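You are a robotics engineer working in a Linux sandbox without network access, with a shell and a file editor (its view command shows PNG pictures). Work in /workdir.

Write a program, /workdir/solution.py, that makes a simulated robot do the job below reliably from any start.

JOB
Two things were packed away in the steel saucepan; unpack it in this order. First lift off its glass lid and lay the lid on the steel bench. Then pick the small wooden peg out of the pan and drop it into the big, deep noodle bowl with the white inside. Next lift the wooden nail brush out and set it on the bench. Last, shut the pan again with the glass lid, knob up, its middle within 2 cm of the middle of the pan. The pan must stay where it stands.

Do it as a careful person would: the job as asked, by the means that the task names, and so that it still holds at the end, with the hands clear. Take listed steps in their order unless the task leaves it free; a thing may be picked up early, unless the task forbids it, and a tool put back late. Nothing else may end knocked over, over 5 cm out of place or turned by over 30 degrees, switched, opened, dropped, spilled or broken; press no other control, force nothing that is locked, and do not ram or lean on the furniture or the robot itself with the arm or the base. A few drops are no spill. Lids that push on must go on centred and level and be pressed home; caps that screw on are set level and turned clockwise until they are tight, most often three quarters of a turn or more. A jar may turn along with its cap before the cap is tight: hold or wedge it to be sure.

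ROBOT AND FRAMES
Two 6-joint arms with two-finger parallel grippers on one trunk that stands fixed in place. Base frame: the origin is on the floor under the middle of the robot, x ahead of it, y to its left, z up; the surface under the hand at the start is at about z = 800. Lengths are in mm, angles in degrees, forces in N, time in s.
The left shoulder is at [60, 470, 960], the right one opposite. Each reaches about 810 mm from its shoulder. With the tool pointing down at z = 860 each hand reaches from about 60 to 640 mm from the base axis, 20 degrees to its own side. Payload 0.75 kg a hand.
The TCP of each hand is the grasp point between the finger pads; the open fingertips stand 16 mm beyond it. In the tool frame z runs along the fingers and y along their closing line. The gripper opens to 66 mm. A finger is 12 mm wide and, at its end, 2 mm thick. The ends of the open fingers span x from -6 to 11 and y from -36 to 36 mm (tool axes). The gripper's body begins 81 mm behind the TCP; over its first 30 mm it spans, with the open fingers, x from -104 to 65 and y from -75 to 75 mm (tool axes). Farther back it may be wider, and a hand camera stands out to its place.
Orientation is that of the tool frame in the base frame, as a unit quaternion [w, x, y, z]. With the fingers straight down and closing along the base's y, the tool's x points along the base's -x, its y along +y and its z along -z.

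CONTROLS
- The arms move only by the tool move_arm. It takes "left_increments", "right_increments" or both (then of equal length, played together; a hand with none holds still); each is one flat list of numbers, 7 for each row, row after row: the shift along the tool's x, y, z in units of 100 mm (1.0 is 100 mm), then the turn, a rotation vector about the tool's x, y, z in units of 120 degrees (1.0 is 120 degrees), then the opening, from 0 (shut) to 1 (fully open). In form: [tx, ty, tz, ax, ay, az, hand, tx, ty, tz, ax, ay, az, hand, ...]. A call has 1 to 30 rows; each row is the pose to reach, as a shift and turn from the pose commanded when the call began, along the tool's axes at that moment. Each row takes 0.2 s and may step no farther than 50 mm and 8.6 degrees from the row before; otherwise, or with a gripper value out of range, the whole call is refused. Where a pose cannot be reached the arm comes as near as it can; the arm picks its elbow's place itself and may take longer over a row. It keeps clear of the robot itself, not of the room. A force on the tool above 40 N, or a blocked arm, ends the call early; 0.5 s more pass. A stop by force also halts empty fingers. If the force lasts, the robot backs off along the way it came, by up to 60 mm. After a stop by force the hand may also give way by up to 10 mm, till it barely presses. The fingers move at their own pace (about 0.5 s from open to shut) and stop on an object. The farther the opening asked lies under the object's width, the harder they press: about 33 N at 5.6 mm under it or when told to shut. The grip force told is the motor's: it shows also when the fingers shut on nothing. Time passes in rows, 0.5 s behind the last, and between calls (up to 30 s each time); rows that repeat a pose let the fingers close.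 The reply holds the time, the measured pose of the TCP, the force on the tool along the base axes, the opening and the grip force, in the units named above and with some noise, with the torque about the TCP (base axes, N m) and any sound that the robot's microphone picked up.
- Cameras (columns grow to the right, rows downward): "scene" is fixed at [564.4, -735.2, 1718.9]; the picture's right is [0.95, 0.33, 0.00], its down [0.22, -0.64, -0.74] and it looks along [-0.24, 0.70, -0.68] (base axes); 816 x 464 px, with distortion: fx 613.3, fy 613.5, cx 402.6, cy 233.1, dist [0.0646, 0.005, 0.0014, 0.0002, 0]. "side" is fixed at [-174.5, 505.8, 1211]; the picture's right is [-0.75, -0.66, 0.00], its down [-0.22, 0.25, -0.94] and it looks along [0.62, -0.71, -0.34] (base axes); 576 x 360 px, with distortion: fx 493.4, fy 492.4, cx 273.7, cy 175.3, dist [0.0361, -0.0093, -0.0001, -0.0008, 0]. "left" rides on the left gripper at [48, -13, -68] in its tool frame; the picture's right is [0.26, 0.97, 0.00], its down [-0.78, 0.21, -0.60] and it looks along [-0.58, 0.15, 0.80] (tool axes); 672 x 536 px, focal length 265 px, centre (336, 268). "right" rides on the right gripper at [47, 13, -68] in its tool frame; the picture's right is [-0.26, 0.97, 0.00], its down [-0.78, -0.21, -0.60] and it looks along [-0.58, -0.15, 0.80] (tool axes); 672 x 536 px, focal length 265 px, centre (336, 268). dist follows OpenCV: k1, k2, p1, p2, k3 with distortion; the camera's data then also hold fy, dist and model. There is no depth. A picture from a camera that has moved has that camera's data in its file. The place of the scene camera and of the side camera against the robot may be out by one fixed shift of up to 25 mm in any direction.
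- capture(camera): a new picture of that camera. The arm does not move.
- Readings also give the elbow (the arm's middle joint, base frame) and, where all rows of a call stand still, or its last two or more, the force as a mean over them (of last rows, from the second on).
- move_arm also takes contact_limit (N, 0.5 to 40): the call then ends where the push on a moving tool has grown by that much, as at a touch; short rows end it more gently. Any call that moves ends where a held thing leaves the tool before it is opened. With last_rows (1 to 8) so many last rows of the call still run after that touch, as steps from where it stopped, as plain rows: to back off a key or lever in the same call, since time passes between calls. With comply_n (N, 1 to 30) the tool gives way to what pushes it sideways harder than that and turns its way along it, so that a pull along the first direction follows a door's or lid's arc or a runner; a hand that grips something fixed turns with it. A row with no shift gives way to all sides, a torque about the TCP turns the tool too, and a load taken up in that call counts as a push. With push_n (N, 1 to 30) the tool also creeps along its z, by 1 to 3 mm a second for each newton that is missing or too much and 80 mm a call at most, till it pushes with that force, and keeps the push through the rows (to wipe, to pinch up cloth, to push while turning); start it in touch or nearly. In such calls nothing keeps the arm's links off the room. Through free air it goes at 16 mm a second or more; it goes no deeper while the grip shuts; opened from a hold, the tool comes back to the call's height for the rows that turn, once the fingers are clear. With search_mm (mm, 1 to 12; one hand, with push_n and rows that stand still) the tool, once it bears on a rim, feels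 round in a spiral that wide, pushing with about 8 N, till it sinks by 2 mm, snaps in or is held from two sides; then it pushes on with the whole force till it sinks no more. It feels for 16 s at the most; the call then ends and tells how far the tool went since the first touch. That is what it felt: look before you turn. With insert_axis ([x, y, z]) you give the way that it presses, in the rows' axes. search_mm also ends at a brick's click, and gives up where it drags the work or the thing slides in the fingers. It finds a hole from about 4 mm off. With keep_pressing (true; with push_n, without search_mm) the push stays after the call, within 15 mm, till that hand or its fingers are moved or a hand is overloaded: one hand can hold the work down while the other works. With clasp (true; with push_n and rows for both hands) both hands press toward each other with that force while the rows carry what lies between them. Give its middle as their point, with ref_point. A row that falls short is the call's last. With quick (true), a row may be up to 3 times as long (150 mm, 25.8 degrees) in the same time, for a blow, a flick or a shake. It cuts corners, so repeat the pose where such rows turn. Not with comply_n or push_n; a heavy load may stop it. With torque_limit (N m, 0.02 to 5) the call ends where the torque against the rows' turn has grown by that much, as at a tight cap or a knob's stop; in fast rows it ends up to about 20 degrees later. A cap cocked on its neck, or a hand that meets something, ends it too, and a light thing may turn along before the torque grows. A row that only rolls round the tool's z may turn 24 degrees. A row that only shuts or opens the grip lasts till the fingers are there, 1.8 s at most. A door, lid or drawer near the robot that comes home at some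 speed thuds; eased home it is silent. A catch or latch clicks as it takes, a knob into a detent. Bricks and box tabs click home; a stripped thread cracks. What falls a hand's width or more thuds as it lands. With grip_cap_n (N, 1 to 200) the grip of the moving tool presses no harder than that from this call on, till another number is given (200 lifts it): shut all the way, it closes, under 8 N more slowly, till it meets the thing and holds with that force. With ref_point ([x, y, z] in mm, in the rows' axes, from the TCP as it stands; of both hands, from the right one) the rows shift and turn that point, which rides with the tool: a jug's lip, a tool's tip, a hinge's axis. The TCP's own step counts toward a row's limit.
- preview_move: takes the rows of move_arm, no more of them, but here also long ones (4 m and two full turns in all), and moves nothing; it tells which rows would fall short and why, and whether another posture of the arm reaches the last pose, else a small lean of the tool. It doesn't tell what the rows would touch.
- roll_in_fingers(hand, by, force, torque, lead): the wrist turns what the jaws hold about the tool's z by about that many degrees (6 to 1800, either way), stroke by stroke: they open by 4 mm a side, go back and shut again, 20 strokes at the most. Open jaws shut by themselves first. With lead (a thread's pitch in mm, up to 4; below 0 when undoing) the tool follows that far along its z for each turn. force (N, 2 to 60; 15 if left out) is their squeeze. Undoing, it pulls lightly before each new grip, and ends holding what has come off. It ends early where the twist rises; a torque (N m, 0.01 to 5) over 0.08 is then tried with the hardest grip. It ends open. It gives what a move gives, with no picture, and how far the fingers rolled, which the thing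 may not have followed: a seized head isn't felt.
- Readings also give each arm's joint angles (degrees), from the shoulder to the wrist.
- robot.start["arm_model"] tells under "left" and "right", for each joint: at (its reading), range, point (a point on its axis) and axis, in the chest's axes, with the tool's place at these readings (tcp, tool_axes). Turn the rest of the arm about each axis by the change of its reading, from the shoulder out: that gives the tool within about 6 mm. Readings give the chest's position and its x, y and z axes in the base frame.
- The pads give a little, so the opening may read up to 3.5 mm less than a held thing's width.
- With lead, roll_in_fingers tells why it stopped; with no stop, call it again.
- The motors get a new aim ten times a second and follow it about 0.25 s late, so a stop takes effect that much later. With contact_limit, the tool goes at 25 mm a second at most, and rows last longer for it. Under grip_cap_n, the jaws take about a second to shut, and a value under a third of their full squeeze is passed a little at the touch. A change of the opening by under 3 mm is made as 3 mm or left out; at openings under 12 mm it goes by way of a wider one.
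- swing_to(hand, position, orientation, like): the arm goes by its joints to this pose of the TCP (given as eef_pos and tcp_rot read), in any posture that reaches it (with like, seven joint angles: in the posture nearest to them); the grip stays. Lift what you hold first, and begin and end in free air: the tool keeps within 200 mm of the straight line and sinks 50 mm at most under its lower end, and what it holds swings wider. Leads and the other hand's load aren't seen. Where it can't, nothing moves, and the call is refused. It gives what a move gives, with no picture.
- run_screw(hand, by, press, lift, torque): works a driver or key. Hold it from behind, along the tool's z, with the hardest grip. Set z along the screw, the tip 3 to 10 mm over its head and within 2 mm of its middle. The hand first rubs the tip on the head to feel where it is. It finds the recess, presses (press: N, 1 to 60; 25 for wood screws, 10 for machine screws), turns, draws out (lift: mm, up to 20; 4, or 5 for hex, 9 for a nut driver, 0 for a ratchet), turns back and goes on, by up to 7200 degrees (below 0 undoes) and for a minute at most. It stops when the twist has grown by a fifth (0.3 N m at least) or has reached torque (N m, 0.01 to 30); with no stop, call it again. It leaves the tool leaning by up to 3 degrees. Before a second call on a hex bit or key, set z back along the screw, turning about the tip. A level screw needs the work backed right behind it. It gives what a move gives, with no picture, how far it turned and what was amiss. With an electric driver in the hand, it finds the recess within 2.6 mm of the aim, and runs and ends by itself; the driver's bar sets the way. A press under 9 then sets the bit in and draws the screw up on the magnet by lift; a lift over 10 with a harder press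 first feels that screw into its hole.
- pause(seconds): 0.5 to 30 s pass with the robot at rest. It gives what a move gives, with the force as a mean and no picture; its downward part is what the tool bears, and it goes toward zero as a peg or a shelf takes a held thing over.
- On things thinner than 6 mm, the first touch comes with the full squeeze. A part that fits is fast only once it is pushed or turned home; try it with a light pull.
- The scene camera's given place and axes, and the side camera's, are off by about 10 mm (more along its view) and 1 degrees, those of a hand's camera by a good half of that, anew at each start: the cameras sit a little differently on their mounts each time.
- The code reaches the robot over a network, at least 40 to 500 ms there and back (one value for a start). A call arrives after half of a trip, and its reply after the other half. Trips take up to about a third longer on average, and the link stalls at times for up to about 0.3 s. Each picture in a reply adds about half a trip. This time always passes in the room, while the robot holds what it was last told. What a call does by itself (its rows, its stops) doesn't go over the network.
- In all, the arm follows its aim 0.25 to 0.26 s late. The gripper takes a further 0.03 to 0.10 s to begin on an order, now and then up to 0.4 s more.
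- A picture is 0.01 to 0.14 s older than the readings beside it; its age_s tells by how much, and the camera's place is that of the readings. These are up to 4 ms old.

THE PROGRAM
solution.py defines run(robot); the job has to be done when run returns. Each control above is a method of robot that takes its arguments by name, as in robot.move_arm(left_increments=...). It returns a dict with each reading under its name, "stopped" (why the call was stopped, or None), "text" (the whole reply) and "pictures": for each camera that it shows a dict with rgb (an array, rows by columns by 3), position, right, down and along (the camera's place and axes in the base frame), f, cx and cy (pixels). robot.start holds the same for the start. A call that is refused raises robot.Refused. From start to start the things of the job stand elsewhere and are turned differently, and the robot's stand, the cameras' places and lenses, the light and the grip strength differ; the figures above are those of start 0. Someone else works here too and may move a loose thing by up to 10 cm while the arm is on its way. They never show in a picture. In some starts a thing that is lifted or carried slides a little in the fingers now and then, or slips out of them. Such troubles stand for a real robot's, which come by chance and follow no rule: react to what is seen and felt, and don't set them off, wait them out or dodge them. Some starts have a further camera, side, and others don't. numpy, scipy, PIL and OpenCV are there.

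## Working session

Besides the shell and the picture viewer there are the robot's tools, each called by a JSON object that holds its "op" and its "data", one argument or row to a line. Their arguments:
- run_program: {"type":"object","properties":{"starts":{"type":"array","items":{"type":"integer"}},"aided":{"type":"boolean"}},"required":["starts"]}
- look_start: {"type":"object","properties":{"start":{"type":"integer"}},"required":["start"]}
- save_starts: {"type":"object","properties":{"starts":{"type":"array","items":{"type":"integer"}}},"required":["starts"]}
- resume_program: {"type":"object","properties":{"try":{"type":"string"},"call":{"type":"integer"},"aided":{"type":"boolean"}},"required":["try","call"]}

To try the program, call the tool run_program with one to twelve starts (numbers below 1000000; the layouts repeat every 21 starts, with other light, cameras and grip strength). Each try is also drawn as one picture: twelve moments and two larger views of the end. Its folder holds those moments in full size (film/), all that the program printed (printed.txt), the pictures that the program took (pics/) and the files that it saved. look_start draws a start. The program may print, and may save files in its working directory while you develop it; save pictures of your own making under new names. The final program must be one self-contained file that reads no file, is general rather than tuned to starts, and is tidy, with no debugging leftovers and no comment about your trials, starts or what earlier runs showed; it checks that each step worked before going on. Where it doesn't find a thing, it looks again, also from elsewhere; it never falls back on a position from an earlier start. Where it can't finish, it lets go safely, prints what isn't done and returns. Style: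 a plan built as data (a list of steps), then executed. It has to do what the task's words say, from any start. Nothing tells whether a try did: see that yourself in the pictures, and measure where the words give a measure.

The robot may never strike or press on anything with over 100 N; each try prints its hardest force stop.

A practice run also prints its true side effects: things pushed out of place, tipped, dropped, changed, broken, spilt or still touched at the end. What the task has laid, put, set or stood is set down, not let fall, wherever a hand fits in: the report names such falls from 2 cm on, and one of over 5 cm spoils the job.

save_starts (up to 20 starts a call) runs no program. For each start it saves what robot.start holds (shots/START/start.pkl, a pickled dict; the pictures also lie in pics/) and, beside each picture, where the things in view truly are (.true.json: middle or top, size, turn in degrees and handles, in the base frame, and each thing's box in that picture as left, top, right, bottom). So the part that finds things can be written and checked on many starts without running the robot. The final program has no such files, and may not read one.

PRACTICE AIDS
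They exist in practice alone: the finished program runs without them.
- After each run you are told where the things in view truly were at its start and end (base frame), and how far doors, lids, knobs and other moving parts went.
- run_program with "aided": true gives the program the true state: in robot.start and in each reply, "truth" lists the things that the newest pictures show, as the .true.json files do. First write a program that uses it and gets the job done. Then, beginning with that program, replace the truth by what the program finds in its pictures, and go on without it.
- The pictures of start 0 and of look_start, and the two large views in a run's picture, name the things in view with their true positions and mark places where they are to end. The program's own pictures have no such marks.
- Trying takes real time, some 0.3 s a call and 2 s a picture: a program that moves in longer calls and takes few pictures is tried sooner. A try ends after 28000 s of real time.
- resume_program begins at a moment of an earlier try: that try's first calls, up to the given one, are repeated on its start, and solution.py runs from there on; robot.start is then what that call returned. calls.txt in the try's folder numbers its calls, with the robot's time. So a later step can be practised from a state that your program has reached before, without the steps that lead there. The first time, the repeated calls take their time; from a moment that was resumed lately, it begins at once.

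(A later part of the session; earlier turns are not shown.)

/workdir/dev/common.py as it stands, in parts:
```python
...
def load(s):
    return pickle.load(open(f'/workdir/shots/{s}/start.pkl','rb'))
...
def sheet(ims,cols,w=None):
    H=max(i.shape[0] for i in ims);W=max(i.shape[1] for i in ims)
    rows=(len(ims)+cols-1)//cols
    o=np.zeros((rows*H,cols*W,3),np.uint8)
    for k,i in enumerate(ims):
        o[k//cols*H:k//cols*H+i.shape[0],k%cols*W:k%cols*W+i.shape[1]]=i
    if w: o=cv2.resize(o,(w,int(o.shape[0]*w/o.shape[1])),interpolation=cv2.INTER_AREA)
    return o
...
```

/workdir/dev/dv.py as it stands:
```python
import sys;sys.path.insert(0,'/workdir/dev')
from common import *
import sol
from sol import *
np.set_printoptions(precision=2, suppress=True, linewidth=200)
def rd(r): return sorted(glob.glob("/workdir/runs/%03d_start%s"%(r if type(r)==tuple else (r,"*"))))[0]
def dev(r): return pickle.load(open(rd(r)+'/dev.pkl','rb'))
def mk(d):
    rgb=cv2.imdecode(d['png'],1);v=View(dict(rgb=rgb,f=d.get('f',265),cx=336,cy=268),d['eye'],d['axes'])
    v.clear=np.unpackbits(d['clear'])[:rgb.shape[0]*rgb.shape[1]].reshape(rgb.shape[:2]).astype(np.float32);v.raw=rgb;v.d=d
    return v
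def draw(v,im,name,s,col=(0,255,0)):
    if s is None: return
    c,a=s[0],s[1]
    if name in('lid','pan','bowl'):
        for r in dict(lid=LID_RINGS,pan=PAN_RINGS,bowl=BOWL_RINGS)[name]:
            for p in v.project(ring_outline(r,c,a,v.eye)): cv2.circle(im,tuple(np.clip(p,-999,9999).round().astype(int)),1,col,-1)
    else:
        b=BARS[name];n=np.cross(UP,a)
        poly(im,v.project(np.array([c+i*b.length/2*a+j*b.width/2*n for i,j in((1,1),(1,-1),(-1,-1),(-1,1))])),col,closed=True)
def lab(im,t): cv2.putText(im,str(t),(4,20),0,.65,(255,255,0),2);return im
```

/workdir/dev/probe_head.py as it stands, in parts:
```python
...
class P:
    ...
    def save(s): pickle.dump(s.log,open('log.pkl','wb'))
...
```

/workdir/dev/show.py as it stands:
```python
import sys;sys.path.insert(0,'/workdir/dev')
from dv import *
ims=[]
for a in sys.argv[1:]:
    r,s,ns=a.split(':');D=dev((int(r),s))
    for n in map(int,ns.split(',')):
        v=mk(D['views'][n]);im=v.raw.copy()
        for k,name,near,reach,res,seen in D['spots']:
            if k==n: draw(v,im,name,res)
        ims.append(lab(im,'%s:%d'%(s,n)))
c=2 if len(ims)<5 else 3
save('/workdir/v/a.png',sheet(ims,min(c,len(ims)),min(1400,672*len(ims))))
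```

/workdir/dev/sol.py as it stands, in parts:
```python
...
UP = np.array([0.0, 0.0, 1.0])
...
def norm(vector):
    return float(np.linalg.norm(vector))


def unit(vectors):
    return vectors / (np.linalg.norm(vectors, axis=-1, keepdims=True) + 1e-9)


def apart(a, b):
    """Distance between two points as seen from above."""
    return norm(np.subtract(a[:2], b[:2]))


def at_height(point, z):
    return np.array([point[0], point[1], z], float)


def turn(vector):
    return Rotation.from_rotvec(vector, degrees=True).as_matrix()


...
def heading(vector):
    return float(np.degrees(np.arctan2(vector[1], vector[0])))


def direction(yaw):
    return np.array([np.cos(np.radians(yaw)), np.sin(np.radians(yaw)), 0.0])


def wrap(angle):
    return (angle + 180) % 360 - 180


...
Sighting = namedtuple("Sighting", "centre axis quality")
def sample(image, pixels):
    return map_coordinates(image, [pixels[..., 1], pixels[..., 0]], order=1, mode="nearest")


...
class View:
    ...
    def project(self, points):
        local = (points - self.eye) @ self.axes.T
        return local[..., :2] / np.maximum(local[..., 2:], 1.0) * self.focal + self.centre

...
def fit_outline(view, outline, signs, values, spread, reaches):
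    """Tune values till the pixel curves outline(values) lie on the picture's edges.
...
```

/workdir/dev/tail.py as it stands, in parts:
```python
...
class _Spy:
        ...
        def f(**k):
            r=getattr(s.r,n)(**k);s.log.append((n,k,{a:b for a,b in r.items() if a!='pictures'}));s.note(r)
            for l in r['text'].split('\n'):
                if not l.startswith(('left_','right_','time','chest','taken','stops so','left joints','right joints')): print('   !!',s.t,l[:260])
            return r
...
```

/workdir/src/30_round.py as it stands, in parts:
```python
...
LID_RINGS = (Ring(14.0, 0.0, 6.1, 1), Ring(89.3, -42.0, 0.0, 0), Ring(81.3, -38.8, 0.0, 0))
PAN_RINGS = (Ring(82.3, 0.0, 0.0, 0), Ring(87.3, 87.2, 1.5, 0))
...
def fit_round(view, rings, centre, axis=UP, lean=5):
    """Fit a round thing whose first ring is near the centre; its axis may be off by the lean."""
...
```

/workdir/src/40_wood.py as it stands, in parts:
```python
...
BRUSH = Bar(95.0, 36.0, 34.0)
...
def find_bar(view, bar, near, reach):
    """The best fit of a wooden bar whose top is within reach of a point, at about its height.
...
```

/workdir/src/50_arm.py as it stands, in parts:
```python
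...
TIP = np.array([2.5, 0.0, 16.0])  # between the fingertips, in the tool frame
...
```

View /workdir/v/a.png

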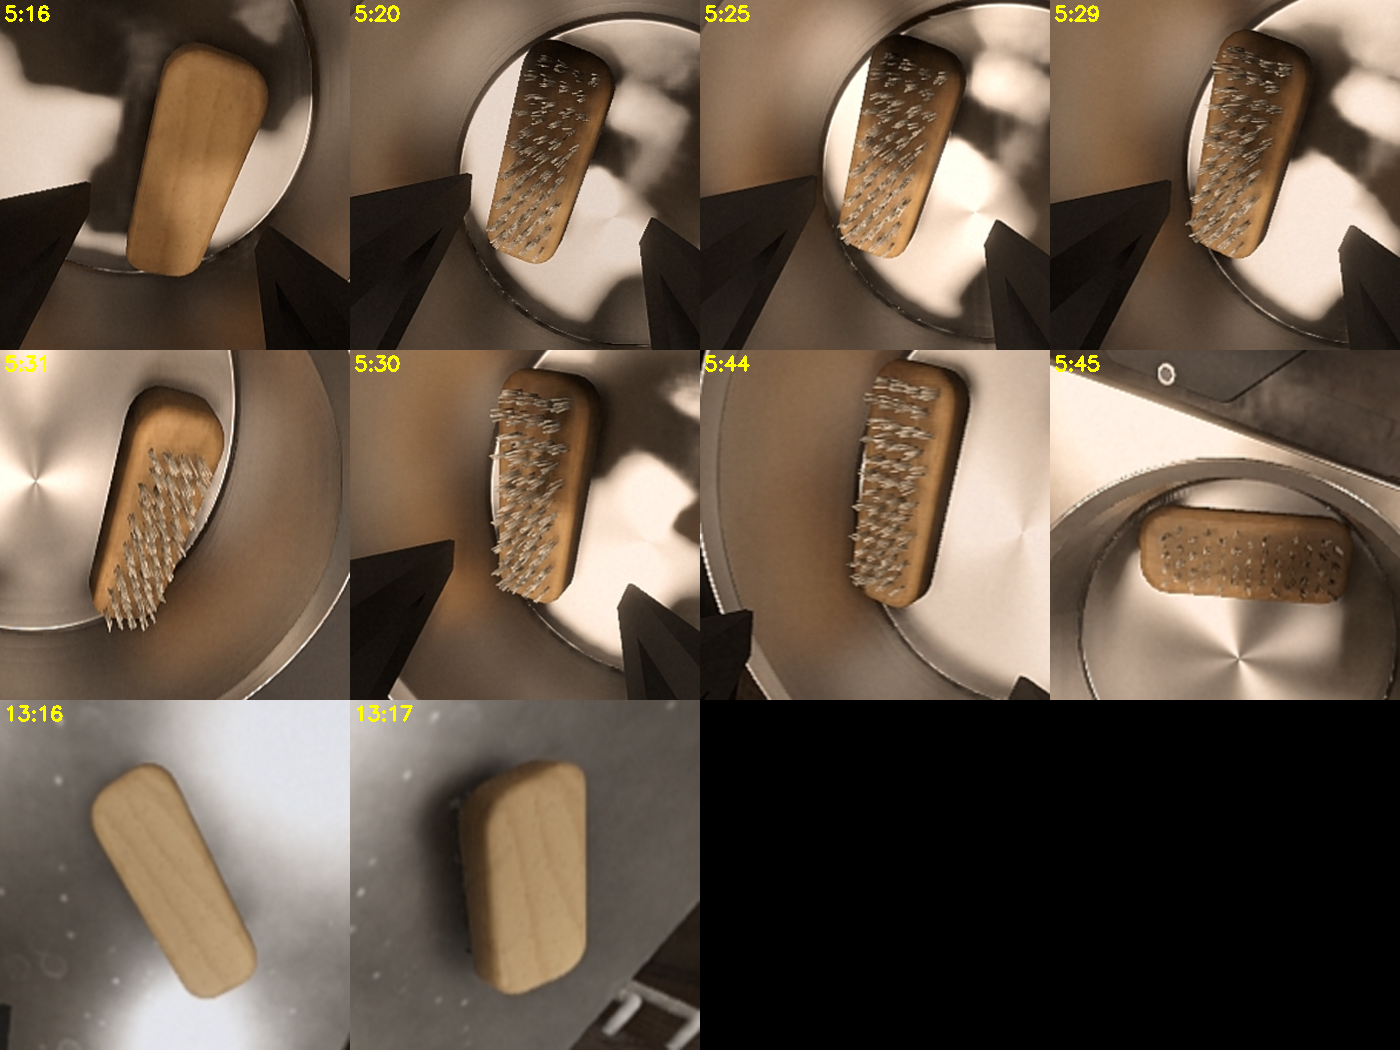

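```bash
cd /workdir && grep -n -A12 "v28 spot" runs/010_start9/trace.txt | cut -c1-170; cat > dev/seat.py <<'E'
import sys;sys.path.insert(0,'/workdir/dev')
from dv import *
for d in sorted(glob.glob('/workdir/runs/'+sys.argv[1])):
    D=pickle.load(open(d+'/dev.pkl','rb'));last=None
    for n,name,near,reach,r,seen in D['spots']:
        if name!='lid' or not r or r[0][2]<900: continue
        x=D['views'][n];T=x['T'];t=T['saucepan'];c=np.array(T['saucepan lid']['handles'][0])+[0,0,1];p=at_height(np.array(t['centre'])-79.6*direction(t['yaw']),809)
        key=(tuple(c),x['pos'][2]>1060)
        if key==last or apart(c,r[0])>40: continue
        last=key;v=mk(x)
        l=fit_round(v,LID_RINGS,r[0],UP,10);f=fit_round(v,PAN_RINGS[:1],l.centre-135.5*l.axis,l.axis,2)
        print(d[-7:],n,'z',round(x['pos'][2]),'true',(c-p).round(),T['saucepan lid']['tilt'],t['tilt'],'miss',(l.centre-135.5*l.axis-f.centre).round(1),'q %.2f %.2f'%(l.quality,f.quality))
E
python3 dev/seat.py '010*' | cut -c1-120
cat > /tmp/z.py <<'E'
import sys;sys.path.insert(0,'/workdir/dev')
from dv import *
D=dev((10,9));ims=[]
for n in(28,29):
    x=D['views'][n];v=mk(x);im=v.raw.copy();print(x['T']['saucepan lid'],x['pos'],x['gap'])
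    l=fit_round(v,LID_RINGS,x['pos']+x['rot']@(TIP-12.5*UP) if n==29 else np.array(x['T']['saucepan lid']['handles'][0]),UP,15);print(l);draw(v,im,'lid',l);ims.append(im)
save('/workdir/v/a.png',sheet(ims,2,1344))
E
python3 /tmp/z.py
```

```text
181:  292s v28 spot lid eye [336. 399. 959.] [375.3 414.1 852.3] [-0.01  0.03  1.  ] q0.93 err [ 0.3 -2.9 -0.7]
182-      mv l 294s [378. 414. 878.] miss [0.3 0.6 0.7] yaw -0 lean 0 F [ 3.1 -1.1  6.9] gap 66.0
183-      mv l 295s [378. 414. 856.] miss [ 0.2  0.5 -0.7] yaw 0 lean 0 F [ 3.5 -0.1  6.3] gap 66.0
184-  gap 0 -> 38.3 [378.  414.6 854.6] yaw 0 lean 0 F [ 0.7 -0.5  6.9]
185-      mv l 302s [378. 415. 982.] miss [-0.6  0.6 -5.6] yaw 0 lean 1 F [  0.4   0.5 -12.1] gap 37.0
186-      mv l 305s [323. 149. 982.] miss [ 1.9  1.5 -0.1] yaw 0 lean 2 F [-10.   14.2  -8.9] gap 36.9
187-    v29 fit 3 [320.3 149.9 983.3] [-0.01  0.14  0.99] q0.60
188-    v29 fit 2 [324.7 142.8 808.2] [-0.05  0.05  1.  ] q0.81
189-Trying again: the lid hangs askew in the fingers
190-  gap 0 -> 36.9 [324.5 150.5 981.7] yaw 0 lean 2 F [-9.3 11.  -7.7]
191-      nd [-0.  -0.  -2.5] [324.6 150.4 981.9] F [-4.9  6.3 -2.4] gap 36.9
192-      nd [-0.  -0.  -2.5] [325.3 149.1 981.3] F [ 0.5 -0.5  2.8] gap 36.9
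193-      nd [-0.  -0.  -2.5] [325.9 148.4 979.5] F [ 1.2 -1.2  3.6] gap 36.9
start10 11 z 1099 true [ -8.   0. 135.] 3 3 miss [ 0.7 -0.8 -0.4] q 0.92 0.95
start11 0 z 1118 true [ -8.   0. 135.] 3 3 miss [ 1.9  0.8 -2.6] q 0.89 0.88
start11 4 z 1033 true [ -8.   0. 135.] 3 3 miss [ 0.6 -0.4 -0.7] q 0.94 0.84
start11 26 z 1117 true [ -8.  -1. 135.] 3 3 miss [ 0.4 -1.3 -0.1] q 0.87 0.97
start11 28 z 1033 true [ -8.  -1. 135.] 3 3 miss [ 0.2 -1.4 -0.2] q 0.93 0.96
start11 36 z 1118 true [ -8.  -0. 135.] 4 3 miss [ 0.7 -2.4  0.5] q 0.89 0.96
start11 38 z 1035 true [ -8.  -0. 135.] 4 3 miss [ 0.7 -2.4  0.3] q 0.95 0.94
start11 46 z 1114 true [ -8.   2. 135.] 3 3 miss [-0.4  0.2  0.6] q 0.87 0.94
start11 48 z 1034 true [ -8.   2. 135.] 3 3 miss [-0.9  0.4 -0.3] q 0.96 0.89
start11 54 z 1116 true [ -9.   0. 135.] 3 3 miss [-0.3  0.   0. ] q 0.89 1.00
start12 0 z 1117 true [ -8.   0. 135.] 3 3 miss [ 1.5  0.2 -1.2] q 0.82 0.95
start12 4 z 1030 true [ -8.   0. 135.] 3 3 miss [ 0.8 -0.4 -1.7] q 0.94 1.00
start13 0 z 1117 true [ -8.   0. 135.] 3 3 miss [ 1.  -0.7 -0.2] q 0.95 0.96
start13 4 z 1030 true [ -8.   0. 135.] 3 3 miss [ 0.9 -0.5 -0.7] q 0.88 0.96
start13 23 z 1119 true [ -9.   0. 135.] 3 3 miss [-0.6 -0.3  0.3] q 0.93 0.96
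start14 0 z 1116 true [ -8.   0. 135.] 3 3 miss [ 1.3 -0.8 -0.1] q 0.88 0.93
start14 4 z 1030 true [ -8.   0. 135.] 3 3 miss [ 0.9 -0.4 -1.3] q 0.91 0.96
start14 28 z 1112 true [ -8.   1. 135.] 3 3 miss [-0.1  0.2 -0. ] q 0.92 1.00
_start4 0 z 1118 true [ -8.   0. 135.] 3 3 miss [1.1 0.2 0.6] q 0.93 0.99
_start4 4 z 1032 true [ -8.   0. 135.] 3 3 miss [ 1.2 -0.2 -0.4] q 0.91 0.92
_start4 6 z 1112 true [ -8.   0. 135.] 3 3 miss [ 0.9  0.  -0.1] q 0.94 0.97
_start4 8 z 1032 true [ -8.   0. 135.] 3 3 miss [ 1.3 -0.2 -0.3] q 0.90 0.96
_start4 10 z 1111 true [ -8.   0. 135.] 3 3 miss [ 0.9 -0.1  0.2] q 0.95 0.96
_start4 12 z 1031 true [ -8.   0. 135.] 3 3 miss [ 1.2 -0.3 -0.1] q 0.90 0.90
_start4 35 z 1120 true [ -5.   0. 139.] 7 4 miss [10.7  1.5  5.2] q 0.92 0.97
_start5 0 z 1117 true [ -8.   0. 135.] 3 3 miss [ 1.  -0.8  0.9] q 0.90 0.99
_start5 4 z 1032 true [ -8.   0. 135.] 3 3 miss [ 0.7 -0.3 -0.6] q 0.95 0.97
_start6 0 z 1117 true [ -8.   0. 135.] 3 3 miss [ 1.  -0.1  0.8] q 0.90 0.96
_start6 4 z 1034 true [ -8.   0. 135.] 3 3 miss [ 0.8 -0.5 -0.6] q 0.90 0.93
_start6 30 z 1115 true [ -9.   1. 135.] 3 3 miss [-0.6 -0.3  0.7] q 0.91 0.94
_start7 0 z 1118 true [ -8.   0. 135.] 3 3 miss [ 1.2 -0.3 -1.3] q 0.88 1.00
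_start7 4 z 1032 true [ -8.   0. 135.] 3 3 miss [ 0.6 -0.7 -1.6] q 0.89 0.82
_start7 26 z 1114 true [ -8.   0. 135.] 3 3 miss [-0.  -2.3 -0.4] q 0.93 0.99
_start9 0 z 1116 true [ -8.   0. 135.] 3 3 miss [ 1.9  0.3 -1.3] q 0.79 0.92
_start9 4 z 1032 true [ -8.   0. 135.] 3 3 miss [ 1.4 -0.2 -1.2] q 0.94 0.94
_start9 30 z 1118 true [ -5.  -5. 138.] 6 3 miss [11.4 -9.9  2.3] q 0.80 0.93
{'name': 'saucepan lid', 'centre': [375.0, 417.0, 829.0], 'size': [180.0, 180.0, 58.0], 'yaw': 5.0, 'tilt': 0, 'foot_top_z': [800.0, 858.0], 'handles': [[375.0, 417.0, 852.0]]} [377.8 410.9 896.9] 66.0
Sighting(centre=array([375.34, 414.11, 852.27]), axis=array([-0.01,  0.03,  1.  ]), quality=np.float64(0.9344671201814059))
{'name': 'saucepan lid', 'centre': [324.0, 150.0, 958.0], 'size': [180.0, 180.0, 58.0], 'yaw': 6.0, 'tilt': 5, 'foot_top_z': [919.0, 998.0], 'handles': [[323.0, 152.0, 982.0]]} [324.4 150.9 981.4] 36.9
Sighting(centre=array([320.9 , 150.1 , 982.12]), axis=array([-0.05,  0.09,  0.99]), quality=np.float64(0.8615196078431372))
```

View /workdir/v/a.png

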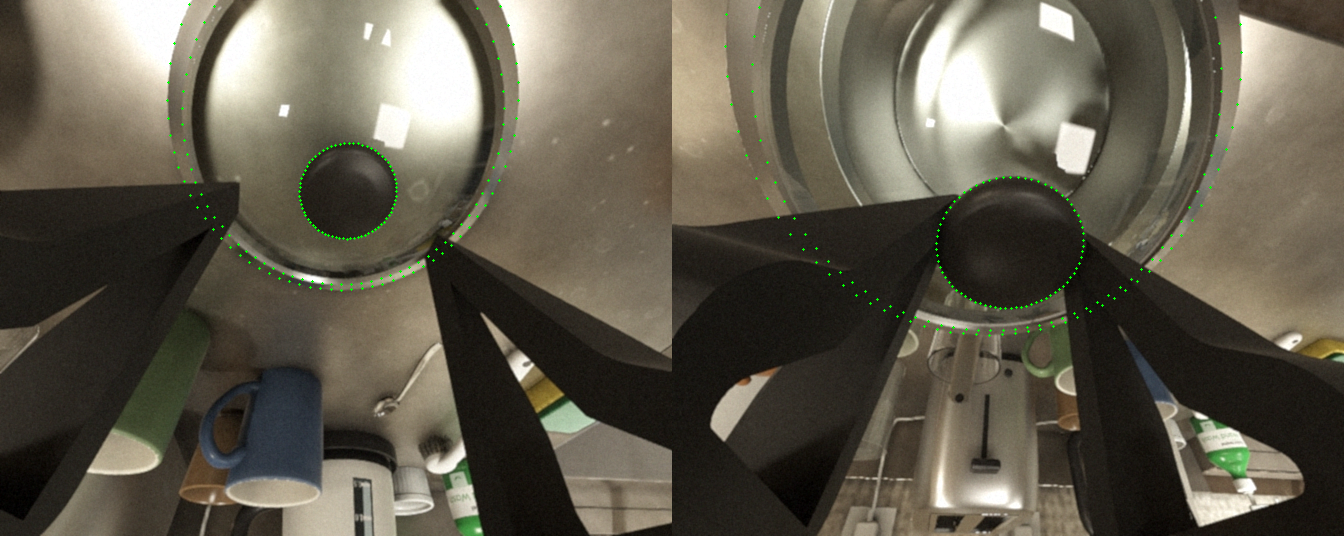

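```bash
cd /workdir && cat > dev/brush.py <<'E'
import sys;sys.path.insert(0,'/workdir/dev')
from dv import *
def block_outline(L,W,H,C,centre,yaw,eye,r=3.):
    cs=np.array([[1,1,0],[1,-1,0],[-1,-1,0],[-1,1,0]])*[L/2,W/2,0]
    loop=np.vstack([np.linspace(a,b,round(norm(b-a)/3),endpoint=False) for a,b in zip(cs,np.roll(cs,-1,0))])
    core=np.clip(loop,-cs[0]+[C,C,0],cs[0]-[C,C,0]);R=turn([0,0,yaw]);n=unit(loop-core)@R.T
    p=centre+core@R.T+(C-r)*n
    facing=np.tanh(10*(n*unit(eye-p)).sum(1,keepdims=True))
    p=p-(H/2+(H/2-r)*facing)*UP
    return p+r*unit(np.cross(np.cross(UP,n),eye-p))
def fitb(v,s,L,W,H,C,free=False):
    y=heading(s.axis)
    def o(x): return [v.project(block_outline(L,W,H,C,s.centre+x[:3],y+x[3],v.eye))]
    best=[]
    k=v.focal/norm(s.centre-v.eye)
    for dx in(0,-6,6):
        x,met=fit_outline(v,o,[0],[*(dx*s.axis),0],(15,15,4,10),(max(5,round(5*k)),5,3,2))
        sh=sample(v.clear,o(x)[0]).sum()
        best.append(Sighting(s.centre+x[:3],direction(y+x[3]),met.sum()/max(sh,.7*len(met))))
    return max(best,key=lambda f:f.quality)
if __name__=='__main__':
  for d in sorted(glob.glob('/workdir/runs/'+sys.argv[1])):
    D=pickle.load(open(d+'/dev.pkl','rb'))
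    for n,name,near,reach,r,seen in D['spots']:
        if name!='brush': continue
        x=D['views'][n];t=x['T']['nail brush'];c=np.array(t['centre']);v=mk(x);floor=c[2]-17
        if apart(c,near)>reach: continue
        out=[]
        for top in(34,18):
            s=find_bar(v,BRUSH,at_height(near,floor+top-7),reach);s=s._replace(centre=s.centre+7*UP)
            f=fitb(v,s,95,36,18,11)
            out.append('r%.2f q%.2f %s y%.0f'%(s.quality,f.quality,(f.centre-at_height(c,floor)).round().astype(int),wrap(2*(heading(f.axis)-t['yaw']))/2))
        print(d[-7:],n,t['tilt'],'h',round(v.eye[2]-floor),' | '.join(out))
E
python3 dev/brush.py '010*'
```

```text
start11 8 3 h 197 r0.34 q0.22 [-43   0  34] y89 | r0.40 q0.14 [-50   2  18] y89
start11 13 3 h 251 r0.92 q0.98 [-14   2  32] y0 | r0.92 q0.99 [-13   2  30] y0
start11 15 3 h 193 r0.93 q0.93 [-9  1 31] y1 | r0.90 q0.85 [-9  0 30] y1
start11 16 3 h 129 r0.90 q0.88 [-3  5 31] y2 | r0.43 q0.74 [ 0 19 24] y2
start11 17 0 h 259 r0.88 q0.89 [  4 -19  31] y0 | r0.88 q0.92 [  4 -20  26] y-0
start12 9 3 h 208 r0.43 q0.78 [ 4  9 30] y-4 | r0.38 q0.25 [-34  18  18] y-87
start13 8 3 h 214 r0.74 q0.93 [-1 -3 32] y0 | r0.72 q0.92 [-2 -3 29] y1
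start13 12 3 h 272 r0.90 q0.97 [ 3 -4 30] y1 | r0.91 q0.98 [ 4 -4 26] y1
start13 14 3 h 203 r0.92 q0.93 [ 1 -5 32] y1 | r0.69 q0.89 [ 2 -8 28] y1
start13 15 3 h 153 r0.95 q0.84 [ 0 -4 30] y1 | r0.85 q0.82 [ 1 -8 26] y1
start13 16 0 h 279 r0.90 q0.99 [ 5  4 31] y1 | r0.91 q0.85 [ 7  3 21] y-1
start14 9 3 h 205 r0.68 q0.95 [ 0  2 31] y-3 | r0.64 q0.93 [ 0  2 30] y-2
start14 17 3 h 254 r0.83 q0.88 [ 3  4 30] y-2 | r0.82 q0.89 [ 4  3 25] y-2
start14 19 3 h 197 r0.94 q0.91 [ 3  0 30] y-3 | r0.72 q0.90 [ 3 -1 28] y-3
start14 20 3 h 143 r0.83 q0.91 [ 2  0 32] y-3 | r0.36 q0.28 [108  53  18] y45
start14 21 0 h 272 r0.86 q0.92 [-2  1 32] y-2 | r0.87 q0.92 [-1  1 27] y-3
_start4 16 3 h 204 r0.80 q0.82 [ 9  6 31] y-6 | r0.80 q0.86 [ 8  5 28] y-5
_start4 17 3 h 203 r0.43 q0.41 [  5 -32  33] y-6 | r0.49 q0.25 [  6 -31  25] y-4
_start4 22 3 h 252 r0.93 q0.99 [20 12 32] y-5 | r0.92 q0.93 [21 15 26] y-5
_start4 24 3 h 198 r0.84 q0.95 [15 -1 39] y-6 | r0.33 q0.26 [140  12  18] y-11
_start4 25 3 h 144 r0.88 q0.86 [ 4  6 29] y-5 | r0.82 q0.85 [ 4 10 25] y-6
_start4 26 3 h 146 r0.91 q0.91 [ 4  6 29] y-5 | r0.82 q0.91 [ 4  6 28] y-5
_start4 27 0 h 276 r0.89 q0.92 [-15  16  35] y-4 | r0.89 q0.92 [-14  15  25] y-5
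_start5 8 3 h 202 r0.80 q0.95 [ 4  7 32] y-2 | r0.77 q0.93 [ 4  6 29] y-1
_start5 13 3 h 255 r0.93 q0.98 [ 7 12 28] y-1 | r0.93 q0.97 [ 8 12 25] y-1
_start5 15 3 h 202 r0.94 q0.95 [ 8  4 31] y-2 | r0.89 q0.97 [ 9  4 29] y-2
_start5 16 3 h 135 r0.95 q0.92 [ 4  2 32] y-3 | r0.49 q0.94 [ 4 -1 31] y-3
_start5 17 177 h 352 r0.80 q0.89 [10 19 30] y-0 | r0.87 q1.00 [10 18 18] y-0
_start5 19 177 h 212 r0.74 q0.67 [ 7 14 24] y-1 | r0.87 q0.93 [ 7 10 16] y-1
_start5 20 177 h 145 r0.72 q0.52 [ 4 12 22] y-3 | r0.86 q0.98 [ 5  6 16] y-3
_start5 21 177 h 263 r0.82 q0.76 [ 8 16 26] y-0 | r0.88 q0.97 [11 13 12] y-1
_start5 24 177 h 212 r0.72 q0.64 [10  6 24] y-2 | r0.88 q1.00 [ 6 12 14] y-1
_start5 25 177 h 142 r0.65 q0.50 [ 2 16 25] y-2 | r0.80 q0.86 [ 4  6 16] y-2
_start5 26 177 h 263 r0.82 q0.78 [ 9 14 20] y-0 | r0.90 q1.00 [10 14 14] y-1
_start5 28 177 h 210 r0.59 q0.75 [ 7 11 22] y-2 | r0.76 q0.99 [ 6 11 14] y-1
_start5 29 177 h 140 r0.43 q0.51 [ 6  6 31] y-7 | r0.62 q0.86 [ 3  7 15] y-2
_start5 30 177 h 131 r0.34 q0.61 [ 2 31 29] y-6 | r0.56 q0.86 [ 1  7 14] y-1
_start5 31 177 h 174 r0.56 q0.70 [14  4 33] y-4 | r0.63 q0.88 [ 7 10 19] y-0
_start5 32 177 h 207 r0.56 q0.58 [ 5 23 35] y-1 | r0.71 q0.98 [ 4 11 12] y-1
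_start5 33 177 h 213 r0.61 q0.82 [ 8 10 24] y-1 | r0.76 q0.95 [ 7 11 15] y-1
_start5 34 177 h 142 r0.46 q0.51 [ 7 -1 33] y-9 | r0.64 q0.88 [ 3  7 15] y-2
_start5 35 177 h 132 r0.33 q0.59 [ 1 38 30] y-6 | r0.57 q0.86 [ 1  7 14] y-1
_start5 36 177 h 176 r0.56 q0.75 [12  7 31] y-3 | r0.62 q0.92 [ 7 11 18] y-0
_start5 37 177 h 208 r0.57 q0.57 [ 4 23 31] y-1 | r0.73 q0.94 [ 4 11 13] y-1
_start5 38 177 h 263 r0.83 q0.70 [ 7 16 26] y-0 | r0.91 q0.99 [10 14 14] y-1
_start5 40 177 h 209 r0.58 q0.82 [ 7 11 21] y-1 | r0.75 q1.00 [ 5 11 13] y-1
_start5 41 177 h 139 r0.43 q0.52 [ 6  5 33] y-8 | r0.63 q0.90 [ 3  7 15] y-2
_start5 42 177 h 262 r0.76 q0.72 [ 7 15 31] y-5 | r0.81 q0.95 [12 13 13] y-2
_start5 44 177 h 203 r0.27 q0.73 [ 5 18 22] y-1 | r0.45 q0.93 [ 3 12 12] y-1
_start5 45 177 h 262 r0.85 q0.66 [ 8 14 28] y-3 | r0.85 q0.94 [12 12 13] y-2
_start6 9 3 h 211 r0.57 q0.99 [ -6 -11  32] y-1 | r0.62 q0.88 [ -7 -12  29] y-0
_start6 17 3 h 276 r0.90 q0.98 [ -2 -13  30] y-0 | r0.91 q1.00 [ -2 -13  26] y-0
_start6 19 3 h 204 r0.91 q0.93 [ -3 -11  32] y-0 | r0.80 q0.89 [ -2 -15  27] y0
_start6 20 3 h 145 r0.93 q0.84 [-3 -7 33] y0 | r0.60 q0.34 [113  20  18] y34
_start6 21 0 h 275 r0.88 q0.97 [ 9 -2 32] y-1 | r0.88 q0.97 [11 -2 27] y-1
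_start7 8 3 h 207 r0.33 q0.34 [-41   5  36] y-85 | r0.38 q0.31 [-32   7  22] y-82
_start7 13 3 h 258 r0.90 q0.72 [-11   0  32] y0 | r0.80 q0.80 [-7  2 21] y1
_start7 15 3 h 203 r0.94 q0.95 [-6  0 27] y2 | r0.92 q0.97 [-6  0 26] y2
_start7 16 3 h 138 r0.70 q0.89 [-3  2 32] y2 | r0.68 q0.97 [-3  2 30] y2
_start7 17 3 h 213 r0.93 q0.95 [-7 -1 30] y1 | r0.94 q0.95 [-7 -2 28] y1
_start7 18 3 h 142 r0.90 q0.93 [-3  1 31] y2 | r0.76 q0.94 [-3  1 31] y2
_start7 19 0 h 273 r0.87 q0.97 [  5 -12  29] y2 | r0.87 q0.95 [  6 -12  26] y2
_start9 9 3 h 201 r0.42 q0.75 [-8 -2 30] y6 | r0.50 q0.99 [-7 -2 30] y4
_start9 16 3 h 251 r0.94 q0.89 [-3 -6 31] y4 | r0.93 q0.85 [-2 -7 25] y4
_start9 18 3 h 191 r0.96 q0.92 [-4 -7 31] y5 | r0.79 q0.91 [-3 -7 29] y5
_start9 19 3 h 138 r0.92 q0.85 [-3 -4 32] y5 | r0.60 q0.83 [-3 -6 31] y5
_start9 20 3 h 337 r0.89 q0.83 [ -5 -10  32] y4 | r0.91 q0.91 [ -4 -11  18] y4
_start9 22 3 h 203 r0.92 q0.89 [-5 -6 31] y4 | r0.91 q0.90 [-4 -8 27] y4
_start9 23 3 h 136 r0.96 q0.89 [-3 -5 33] y5 | r0.74 q0.89 [-2 -7 32] y5
_start9 24 0 h 269 r0.89 q0.83 [ 7 -2 32] y4 | r0.88 q0.80 [ 8 -4 23] y3
```

```bash
cd /workdir && cat > /tmp/t.py <<'E'
import sys;sys.path.insert(0,'/workdir/dev')
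from dv import *
from brush import fitb
for d in sorted(glob.glob('/workdir/runs/0*')):
    try: D=pickle.load(open(d+'/dev.pkl','rb'))
    except Exception: continue
    o={0:[],1:[]}
    for n,name,near,reach,r,seen in D.get('spots',[]):
        if name!='brush' or not r: continue
        x=D['views'][n];t=x['T']['nail brush'];c=np.array(t['centre']);v=mk(x);floor=c[2]-17;up=t['tilt']>90
        if len(o[up])>12: continue
        top=18 if up else 34
        s=find_bar(v,BRUSH,at_height(c,floor+top-7),35);f=fitb(v,s._replace(centre=s.centre+7*UP),94,35.4,18,11)
        if f.quality<.7: continue
        P=f.centre+np.linspace(-34,34,46)[:,None,None]*f.axis+np.linspace(-9,9,13)[:,None]*np.cross(UP,f.axis)
        L=sample(v.light,v.project(P));tex=np.median(abs(L[:-4]-2*L[2:-2]+L[4:]))
        o[up].append('%d:%.3f(%.0f)'%(v.eye[2]-floor,tex,f.centre[2]-floor))
    print(d[-11:],*o[0],'\n      FLIPPED' if o[1] else '',*o[1])
E
python3 /tmp/t.py
```

```text
/006_start0 
/007_start0 211:0.014(34) 265:0.015(34) 202:0.018(33) 150:0.042(33) 150:0.020(34) 154:0.025(33) 275:0.014(36) 
/008_start1 206:0.008(34) 279:0.008(33) 200:0.012(33) 152:0.024(31) 218:0.011(32) 149:0.018(33) 273:0.011(31) 
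/008_start2 200:0.009(33) 257:0.010(34) 195:0.013(32) 135:0.030(34) 199:0.011(35) 132:0.019(35) 354:0.007(33) 204:0.009(35) 135:0.016(34) 266:0.009(30) 
/008_start3 199:0.009(33) 255:0.013(34) 193:0.014(32) 135:0.017(33) 267:0.010(34) 
/008_start4 203:0.013(36) 260:0.011(33) 145:0.015(33) 145:0.017(34) 275:0.011(32) 
/008_start5 203:0.012(33) 260:0.013(34) 199:0.016(31) 139:0.018(33) 
      FLIPPED 362:0.061(20) 212:0.111(17) 145:0.169(19) 263:0.062(14) 188:0.170(21) 196:0.142(16) 209:0.106(17) 143:0.188(18) 265:0.071(14) 197:0.156(15) 142:0.177(17) 262:0.073(15) 187:0.212(21)
/008_start8 203:0.012(33) 253:0.013(33) 200:0.014(32) 135:0.020(33) 278:0.011(33) 
010_start10 
010_start11 197:0.011(30) 251:0.011(35) 192:0.013(34) 129:0.015(33) 259:0.010(33) 
010_start12 208:0.013(31) 
010_start13 213:0.010(34) 272:0.010(33) 203:0.008(34) 152:0.016(32) 279:0.008(34) 
010_start14 204:0.008(33) 253:0.008(32) 197:0.008(32) 143:0.013(34) 272:0.008(35) 
/010_start4 204:0.013(33) 251:0.012(35) 197:0.014(41) 144:0.012(30) 146:0.012(31) 276:0.011(33) 
/010_start5 201:0.011(34) 254:0.013(30) 202:0.012(33) 134:0.019(33) 
      FLIPPED 352:0.055(20) 212:0.153(17) 144:0.223(18) 263:0.076(17) 212:0.165(17) 141:0.197(18) 263:0.073(17) 210:0.179(16) 140:0.222(16) 131:0.247(16) 174:0.194(19) 206:0.195(15) 213:0.159(17)
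/010_start6 211:0.008(33) 275:0.009(33) 203:0.010(35) 145:0.014(34) 274:0.009(35) 
/010_start7 258:0.012(29) 202:0.013(30) 138:0.018(34) 212:0.015(32) 142:0.016(33) 272:0.012(32) 
/010_start9 250:0.018(33) 190:0.014(33) 137:0.022(34) 337:0.013(34) 202:0.017(33) 136:0.019(35) 268:0.013(33) 
```

```bash
cd /workdir && grep -v " nd " runs/010_start12/trace.txt | tail -42 | cut -c1-165; python3 - <<'E'
import json,glob,numpy as np
o=[]
for s in range(21):
    for f in glob.glob(f'/workdir/shots/{s}/pics/*scene.true.json'):
        T=json.load(open(f));T=T if isinstance(T,list) else T.get('things',T.get('truth'))
        d={t['name']:t for t in T};b=np.array(d['noodle bowl']['centre'][:2]);l=np.array(d['saucepan lid']['centre'][:2])
        o.append((round(np.linalg.norm(b-[60,470])),s,b.astype(int).tolist(),l.astype(int).tolist()))
print(*sorted(o),sep='\n')
E
```

```text
Trying again: the peg is not seen in one steady place
      mv r 182s [261. -84. 990.] miss [ 0.4 -0.7 -6. ] yaw 25 lean 28 F [ 0.3  0.  -8.9] gap 32.0
      mv r 185s [275. -87. 990.] miss [-1.  -0.2  5.4] yaw 0 lean 1 F [ -9.1 -14.8  -4.9] gap 66.1
  185s v22 spot peg eye [ 220.  -83. 1055.] [290.7 -86.6 808. ] [-0.91 -0.42 -0.  ] q0.55 err [2.9 8.4 0. ]
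  v22 place_of bench
      mv r 188s [226. -64. 950.] miss [ 1.9 -0.5 -0.4] yaw 24 lean 24 F [1.2 1.2 4.2] gap 32.0
  188s v23 spot peg eye [157. -76. 987.] [291.7 -84.  808. ] [-0.91 -0.42 -0.  ] q0.34 err [ 3.9 11.1  0. ]
      mv r 190s [262. -85. 851.] miss [-2.1  0.9  0.2] yaw 25 lean 28 F [0.3 3.6 4.8] gap 32.0
  190s v24 spot peg eye [ 187. -103.  879.] [275.8 -87.  808. ] [-0.95 -0.31 -0.  ] q0.52 err [-11.9   8.    0. ]
      mv r 192s [260. -84. 950.] miss [ 1.5  0.5 -5.3] yaw 25 lean 28 F [ 0.9 -0.6 -9. ] gap 32.0
      mv r 194s [ 211. -112.  950.] miss [ 0.6 -1.5  2. ] yaw 18 lean 24 F [ 4.5 15.1  0. ] gap 32.0
  194s v25 spot peg eye [ 140. -133.  984.] [282.7 -80.5 808. ] [0.91 0.42 0.  ] q0.42 err [-5.  14.6  0. ]
      mv r 196s [257. -50. 950.] miss [-2.3  1.7  3.4] yaw 25 lean 15 F [ -5.5 -18.6  -4.4] gap 32.0
      mv r 197s [257. -50. 950.] miss [-0.4  0.2 -1.1] yaw 25 lean 16 F [0.9 3.5 6. ] gap 32.0
  197s v26 spot peg eye [193. -59. 999.] [226.1  16.1 808. ] [0.19 0.98 0.  ] q0.62 err [-61.7 111.1   0. ]
      mv r 201s [224.  13. 951.] miss [1.9 0.4 0.7] yaw 79 lean 4 F [ -7.8 -17.7  -3. ] gap 32.0
  201s v27 spot peg eye [ 210.  -43. 1007.] NONE true [287.77 -95.06 808.  ]
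Trying again: the peg is no longer where it was
      mv r 203s [226.  14. 990.] miss [-0.9 -0.3 -5. ] yaw 79 lean 3 F [-2.7 -4.3 -8.2] gap 32.0
      mv r 207s [ 250. -470. 1090.] miss [-1.6 -0.9 -2.4] yaw -0 lean 1 F [ -7.4   2.7 -10.4] gap 32.0
      mv l 211s [226.  16. 990.] miss [ 4.2  3.6 -7.3] yaw 0 lean 1 F [-7.1 21.9 -6.7] gap 66.1
  211s v28 spot peg eye [ 181.    4. 1051.] [223.3 119.  808. ] [ 0.02 -1.   -0.  ] q0.37 err [-64.5 214.1   0. ]
  v28 place_of bench
      mv l 215s [ 250.  470. 1090.] miss [-0.2 -1.  -2.2] yaw -0 lean 1 F [ -4.5  -1.7 -10.8] gap 66.1
      mv r 221s [190.  -4. 950.] miss [1.9 3.7 2.1] yaw 91 lean 40 F [ -1.8 -10.9   1.4] gap 32.0
      mv r 222s [190.  -4. 950.] miss [-2.2  0.2 -4.7] yaw 91 lean 39 F [ 3.1 14.1 -1.3] gap 32.0
      mv r 223s [190.  -4. 950.] miss [-0.1 -0.9 -1.9] yaw 91 lean 40 F [ 1.3  8.4 -3.6] gap 32.0
  223s v29 spot peg eye [179. -84. 959.] [216.3 113.  808. ] [0. 1. 0.] q0.64 err [-71.5 208.1   0. ]
      mv r 226s [201.  98. 851.] miss [2.7 0.9 6.5] yaw 90 lean 29 F [ -2.4 -18.4   1.4] gap 32.0
      mv r 227s [201.  98. 851.] miss [-0.1 -0.3 -1.2] yaw 90 lean 28 F [ 0.7 -6.6  3.9] gap 32.0
  227s v30 spot peg eye [184.  25. 880.] [218.  186.1 808. ] [ 0.02 -1.   -0.  ] q0.41 err [-69.7 281.1   0. ]
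      mv r 229s [201.  98. 951.] miss [ -0.8  -0.1 -10.9] yaw 90 lean 27 F [ 1.1  0.  -8.8] gap 32.0
      mv r 230s [201.  98. 951.] miss [-1.4  0.8  0.2] yaw 90 lean 27 F [ 0.8  8.2 -6.1] gap 32.0
      mv r 231s [174. 117. 951.] miss [-1.2  0.2 15.5] yaw 91 lean 29 F [ -1.4 -22.2  -3.6] gap 32.0
      mv r 232s [174. 117. 951.] miss [-0.5  0.3 -0.8] yaw 91 lean 28 F [ 0.4 -2.   4.8] gap 32.0
  232s v31 spot peg eye [157.  43. 981.] [224.3 269.9 808. ] [-0.12 -0.99 -0.  ] q0.41 err [-63.5 365.    0. ]
Stopped: row 3 steps farther than a row can; nothing moved
Not done: drop the peg into the bowl; set the nail brush on the bench; shut the pan with the lid; take the hands clear
      mv r 234s [173. 117. 990.] miss [-0.2  0.8 -8. ] yaw 91 lean 27 F [ 0.  -3.  -7.5] gap 32.0
      mv r 235s [173. 117. 990.] miss [-0.2 -0.1 -5.8] yaw 91 lean 28 F [ 2.5 27.7  3.7] gap 32.0
      mv r 240s [ 250. -470. 1090.] miss [-0.7 -3.9 -1.4] yaw 0 lean 2 F [-7.9  3.1 -8.6] gap 32.0
mounts [(array([ 1. , -1.9, -0.7]), 1.0), (array([ 7.9, -7.9,  8.7]), 0.98)]
(578, 16, [366, -20], [323, 200])
(591, 5, [349, -45], [323, 200])
(623, 0, [359, -77], [323, 150])
(650, 13, [328, -122], [323, 200])
(653, 7, [328, -125], [323, 150])
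(654, 17, [363, -110], [373, 200])
(663, 3, [360, -121], [323, 150])
(670, 4, [323, -146], [323, 150])
(688, 11, [368, -145], [373, 200])
(689, 2, [328, -165], [323, 150])
(697, 20, [313, -179], [323, 100])
(716, 18, [325, -195], [323, 100])
(723, 12, [369, -184], [323, 150])
(738, 19, [348, -209], [323, 100])
(741, 9, [350, -212], [323, 150])
(757, 10, [313, -244], [323, 150])
(760, 1, [321, -244], [323, 150])
(767, 6, [401, -217], [373, 150])
(771, 15, [335, -250], [323, 200])
(778, 14, [308, -267], [323, 200])
(879, 8, [423, -330], [423, 150])
```

```bash
cd /workdir && python3 dev/show.py 10:12:8,12,22,23,24,26
```

```text
(no output)
```

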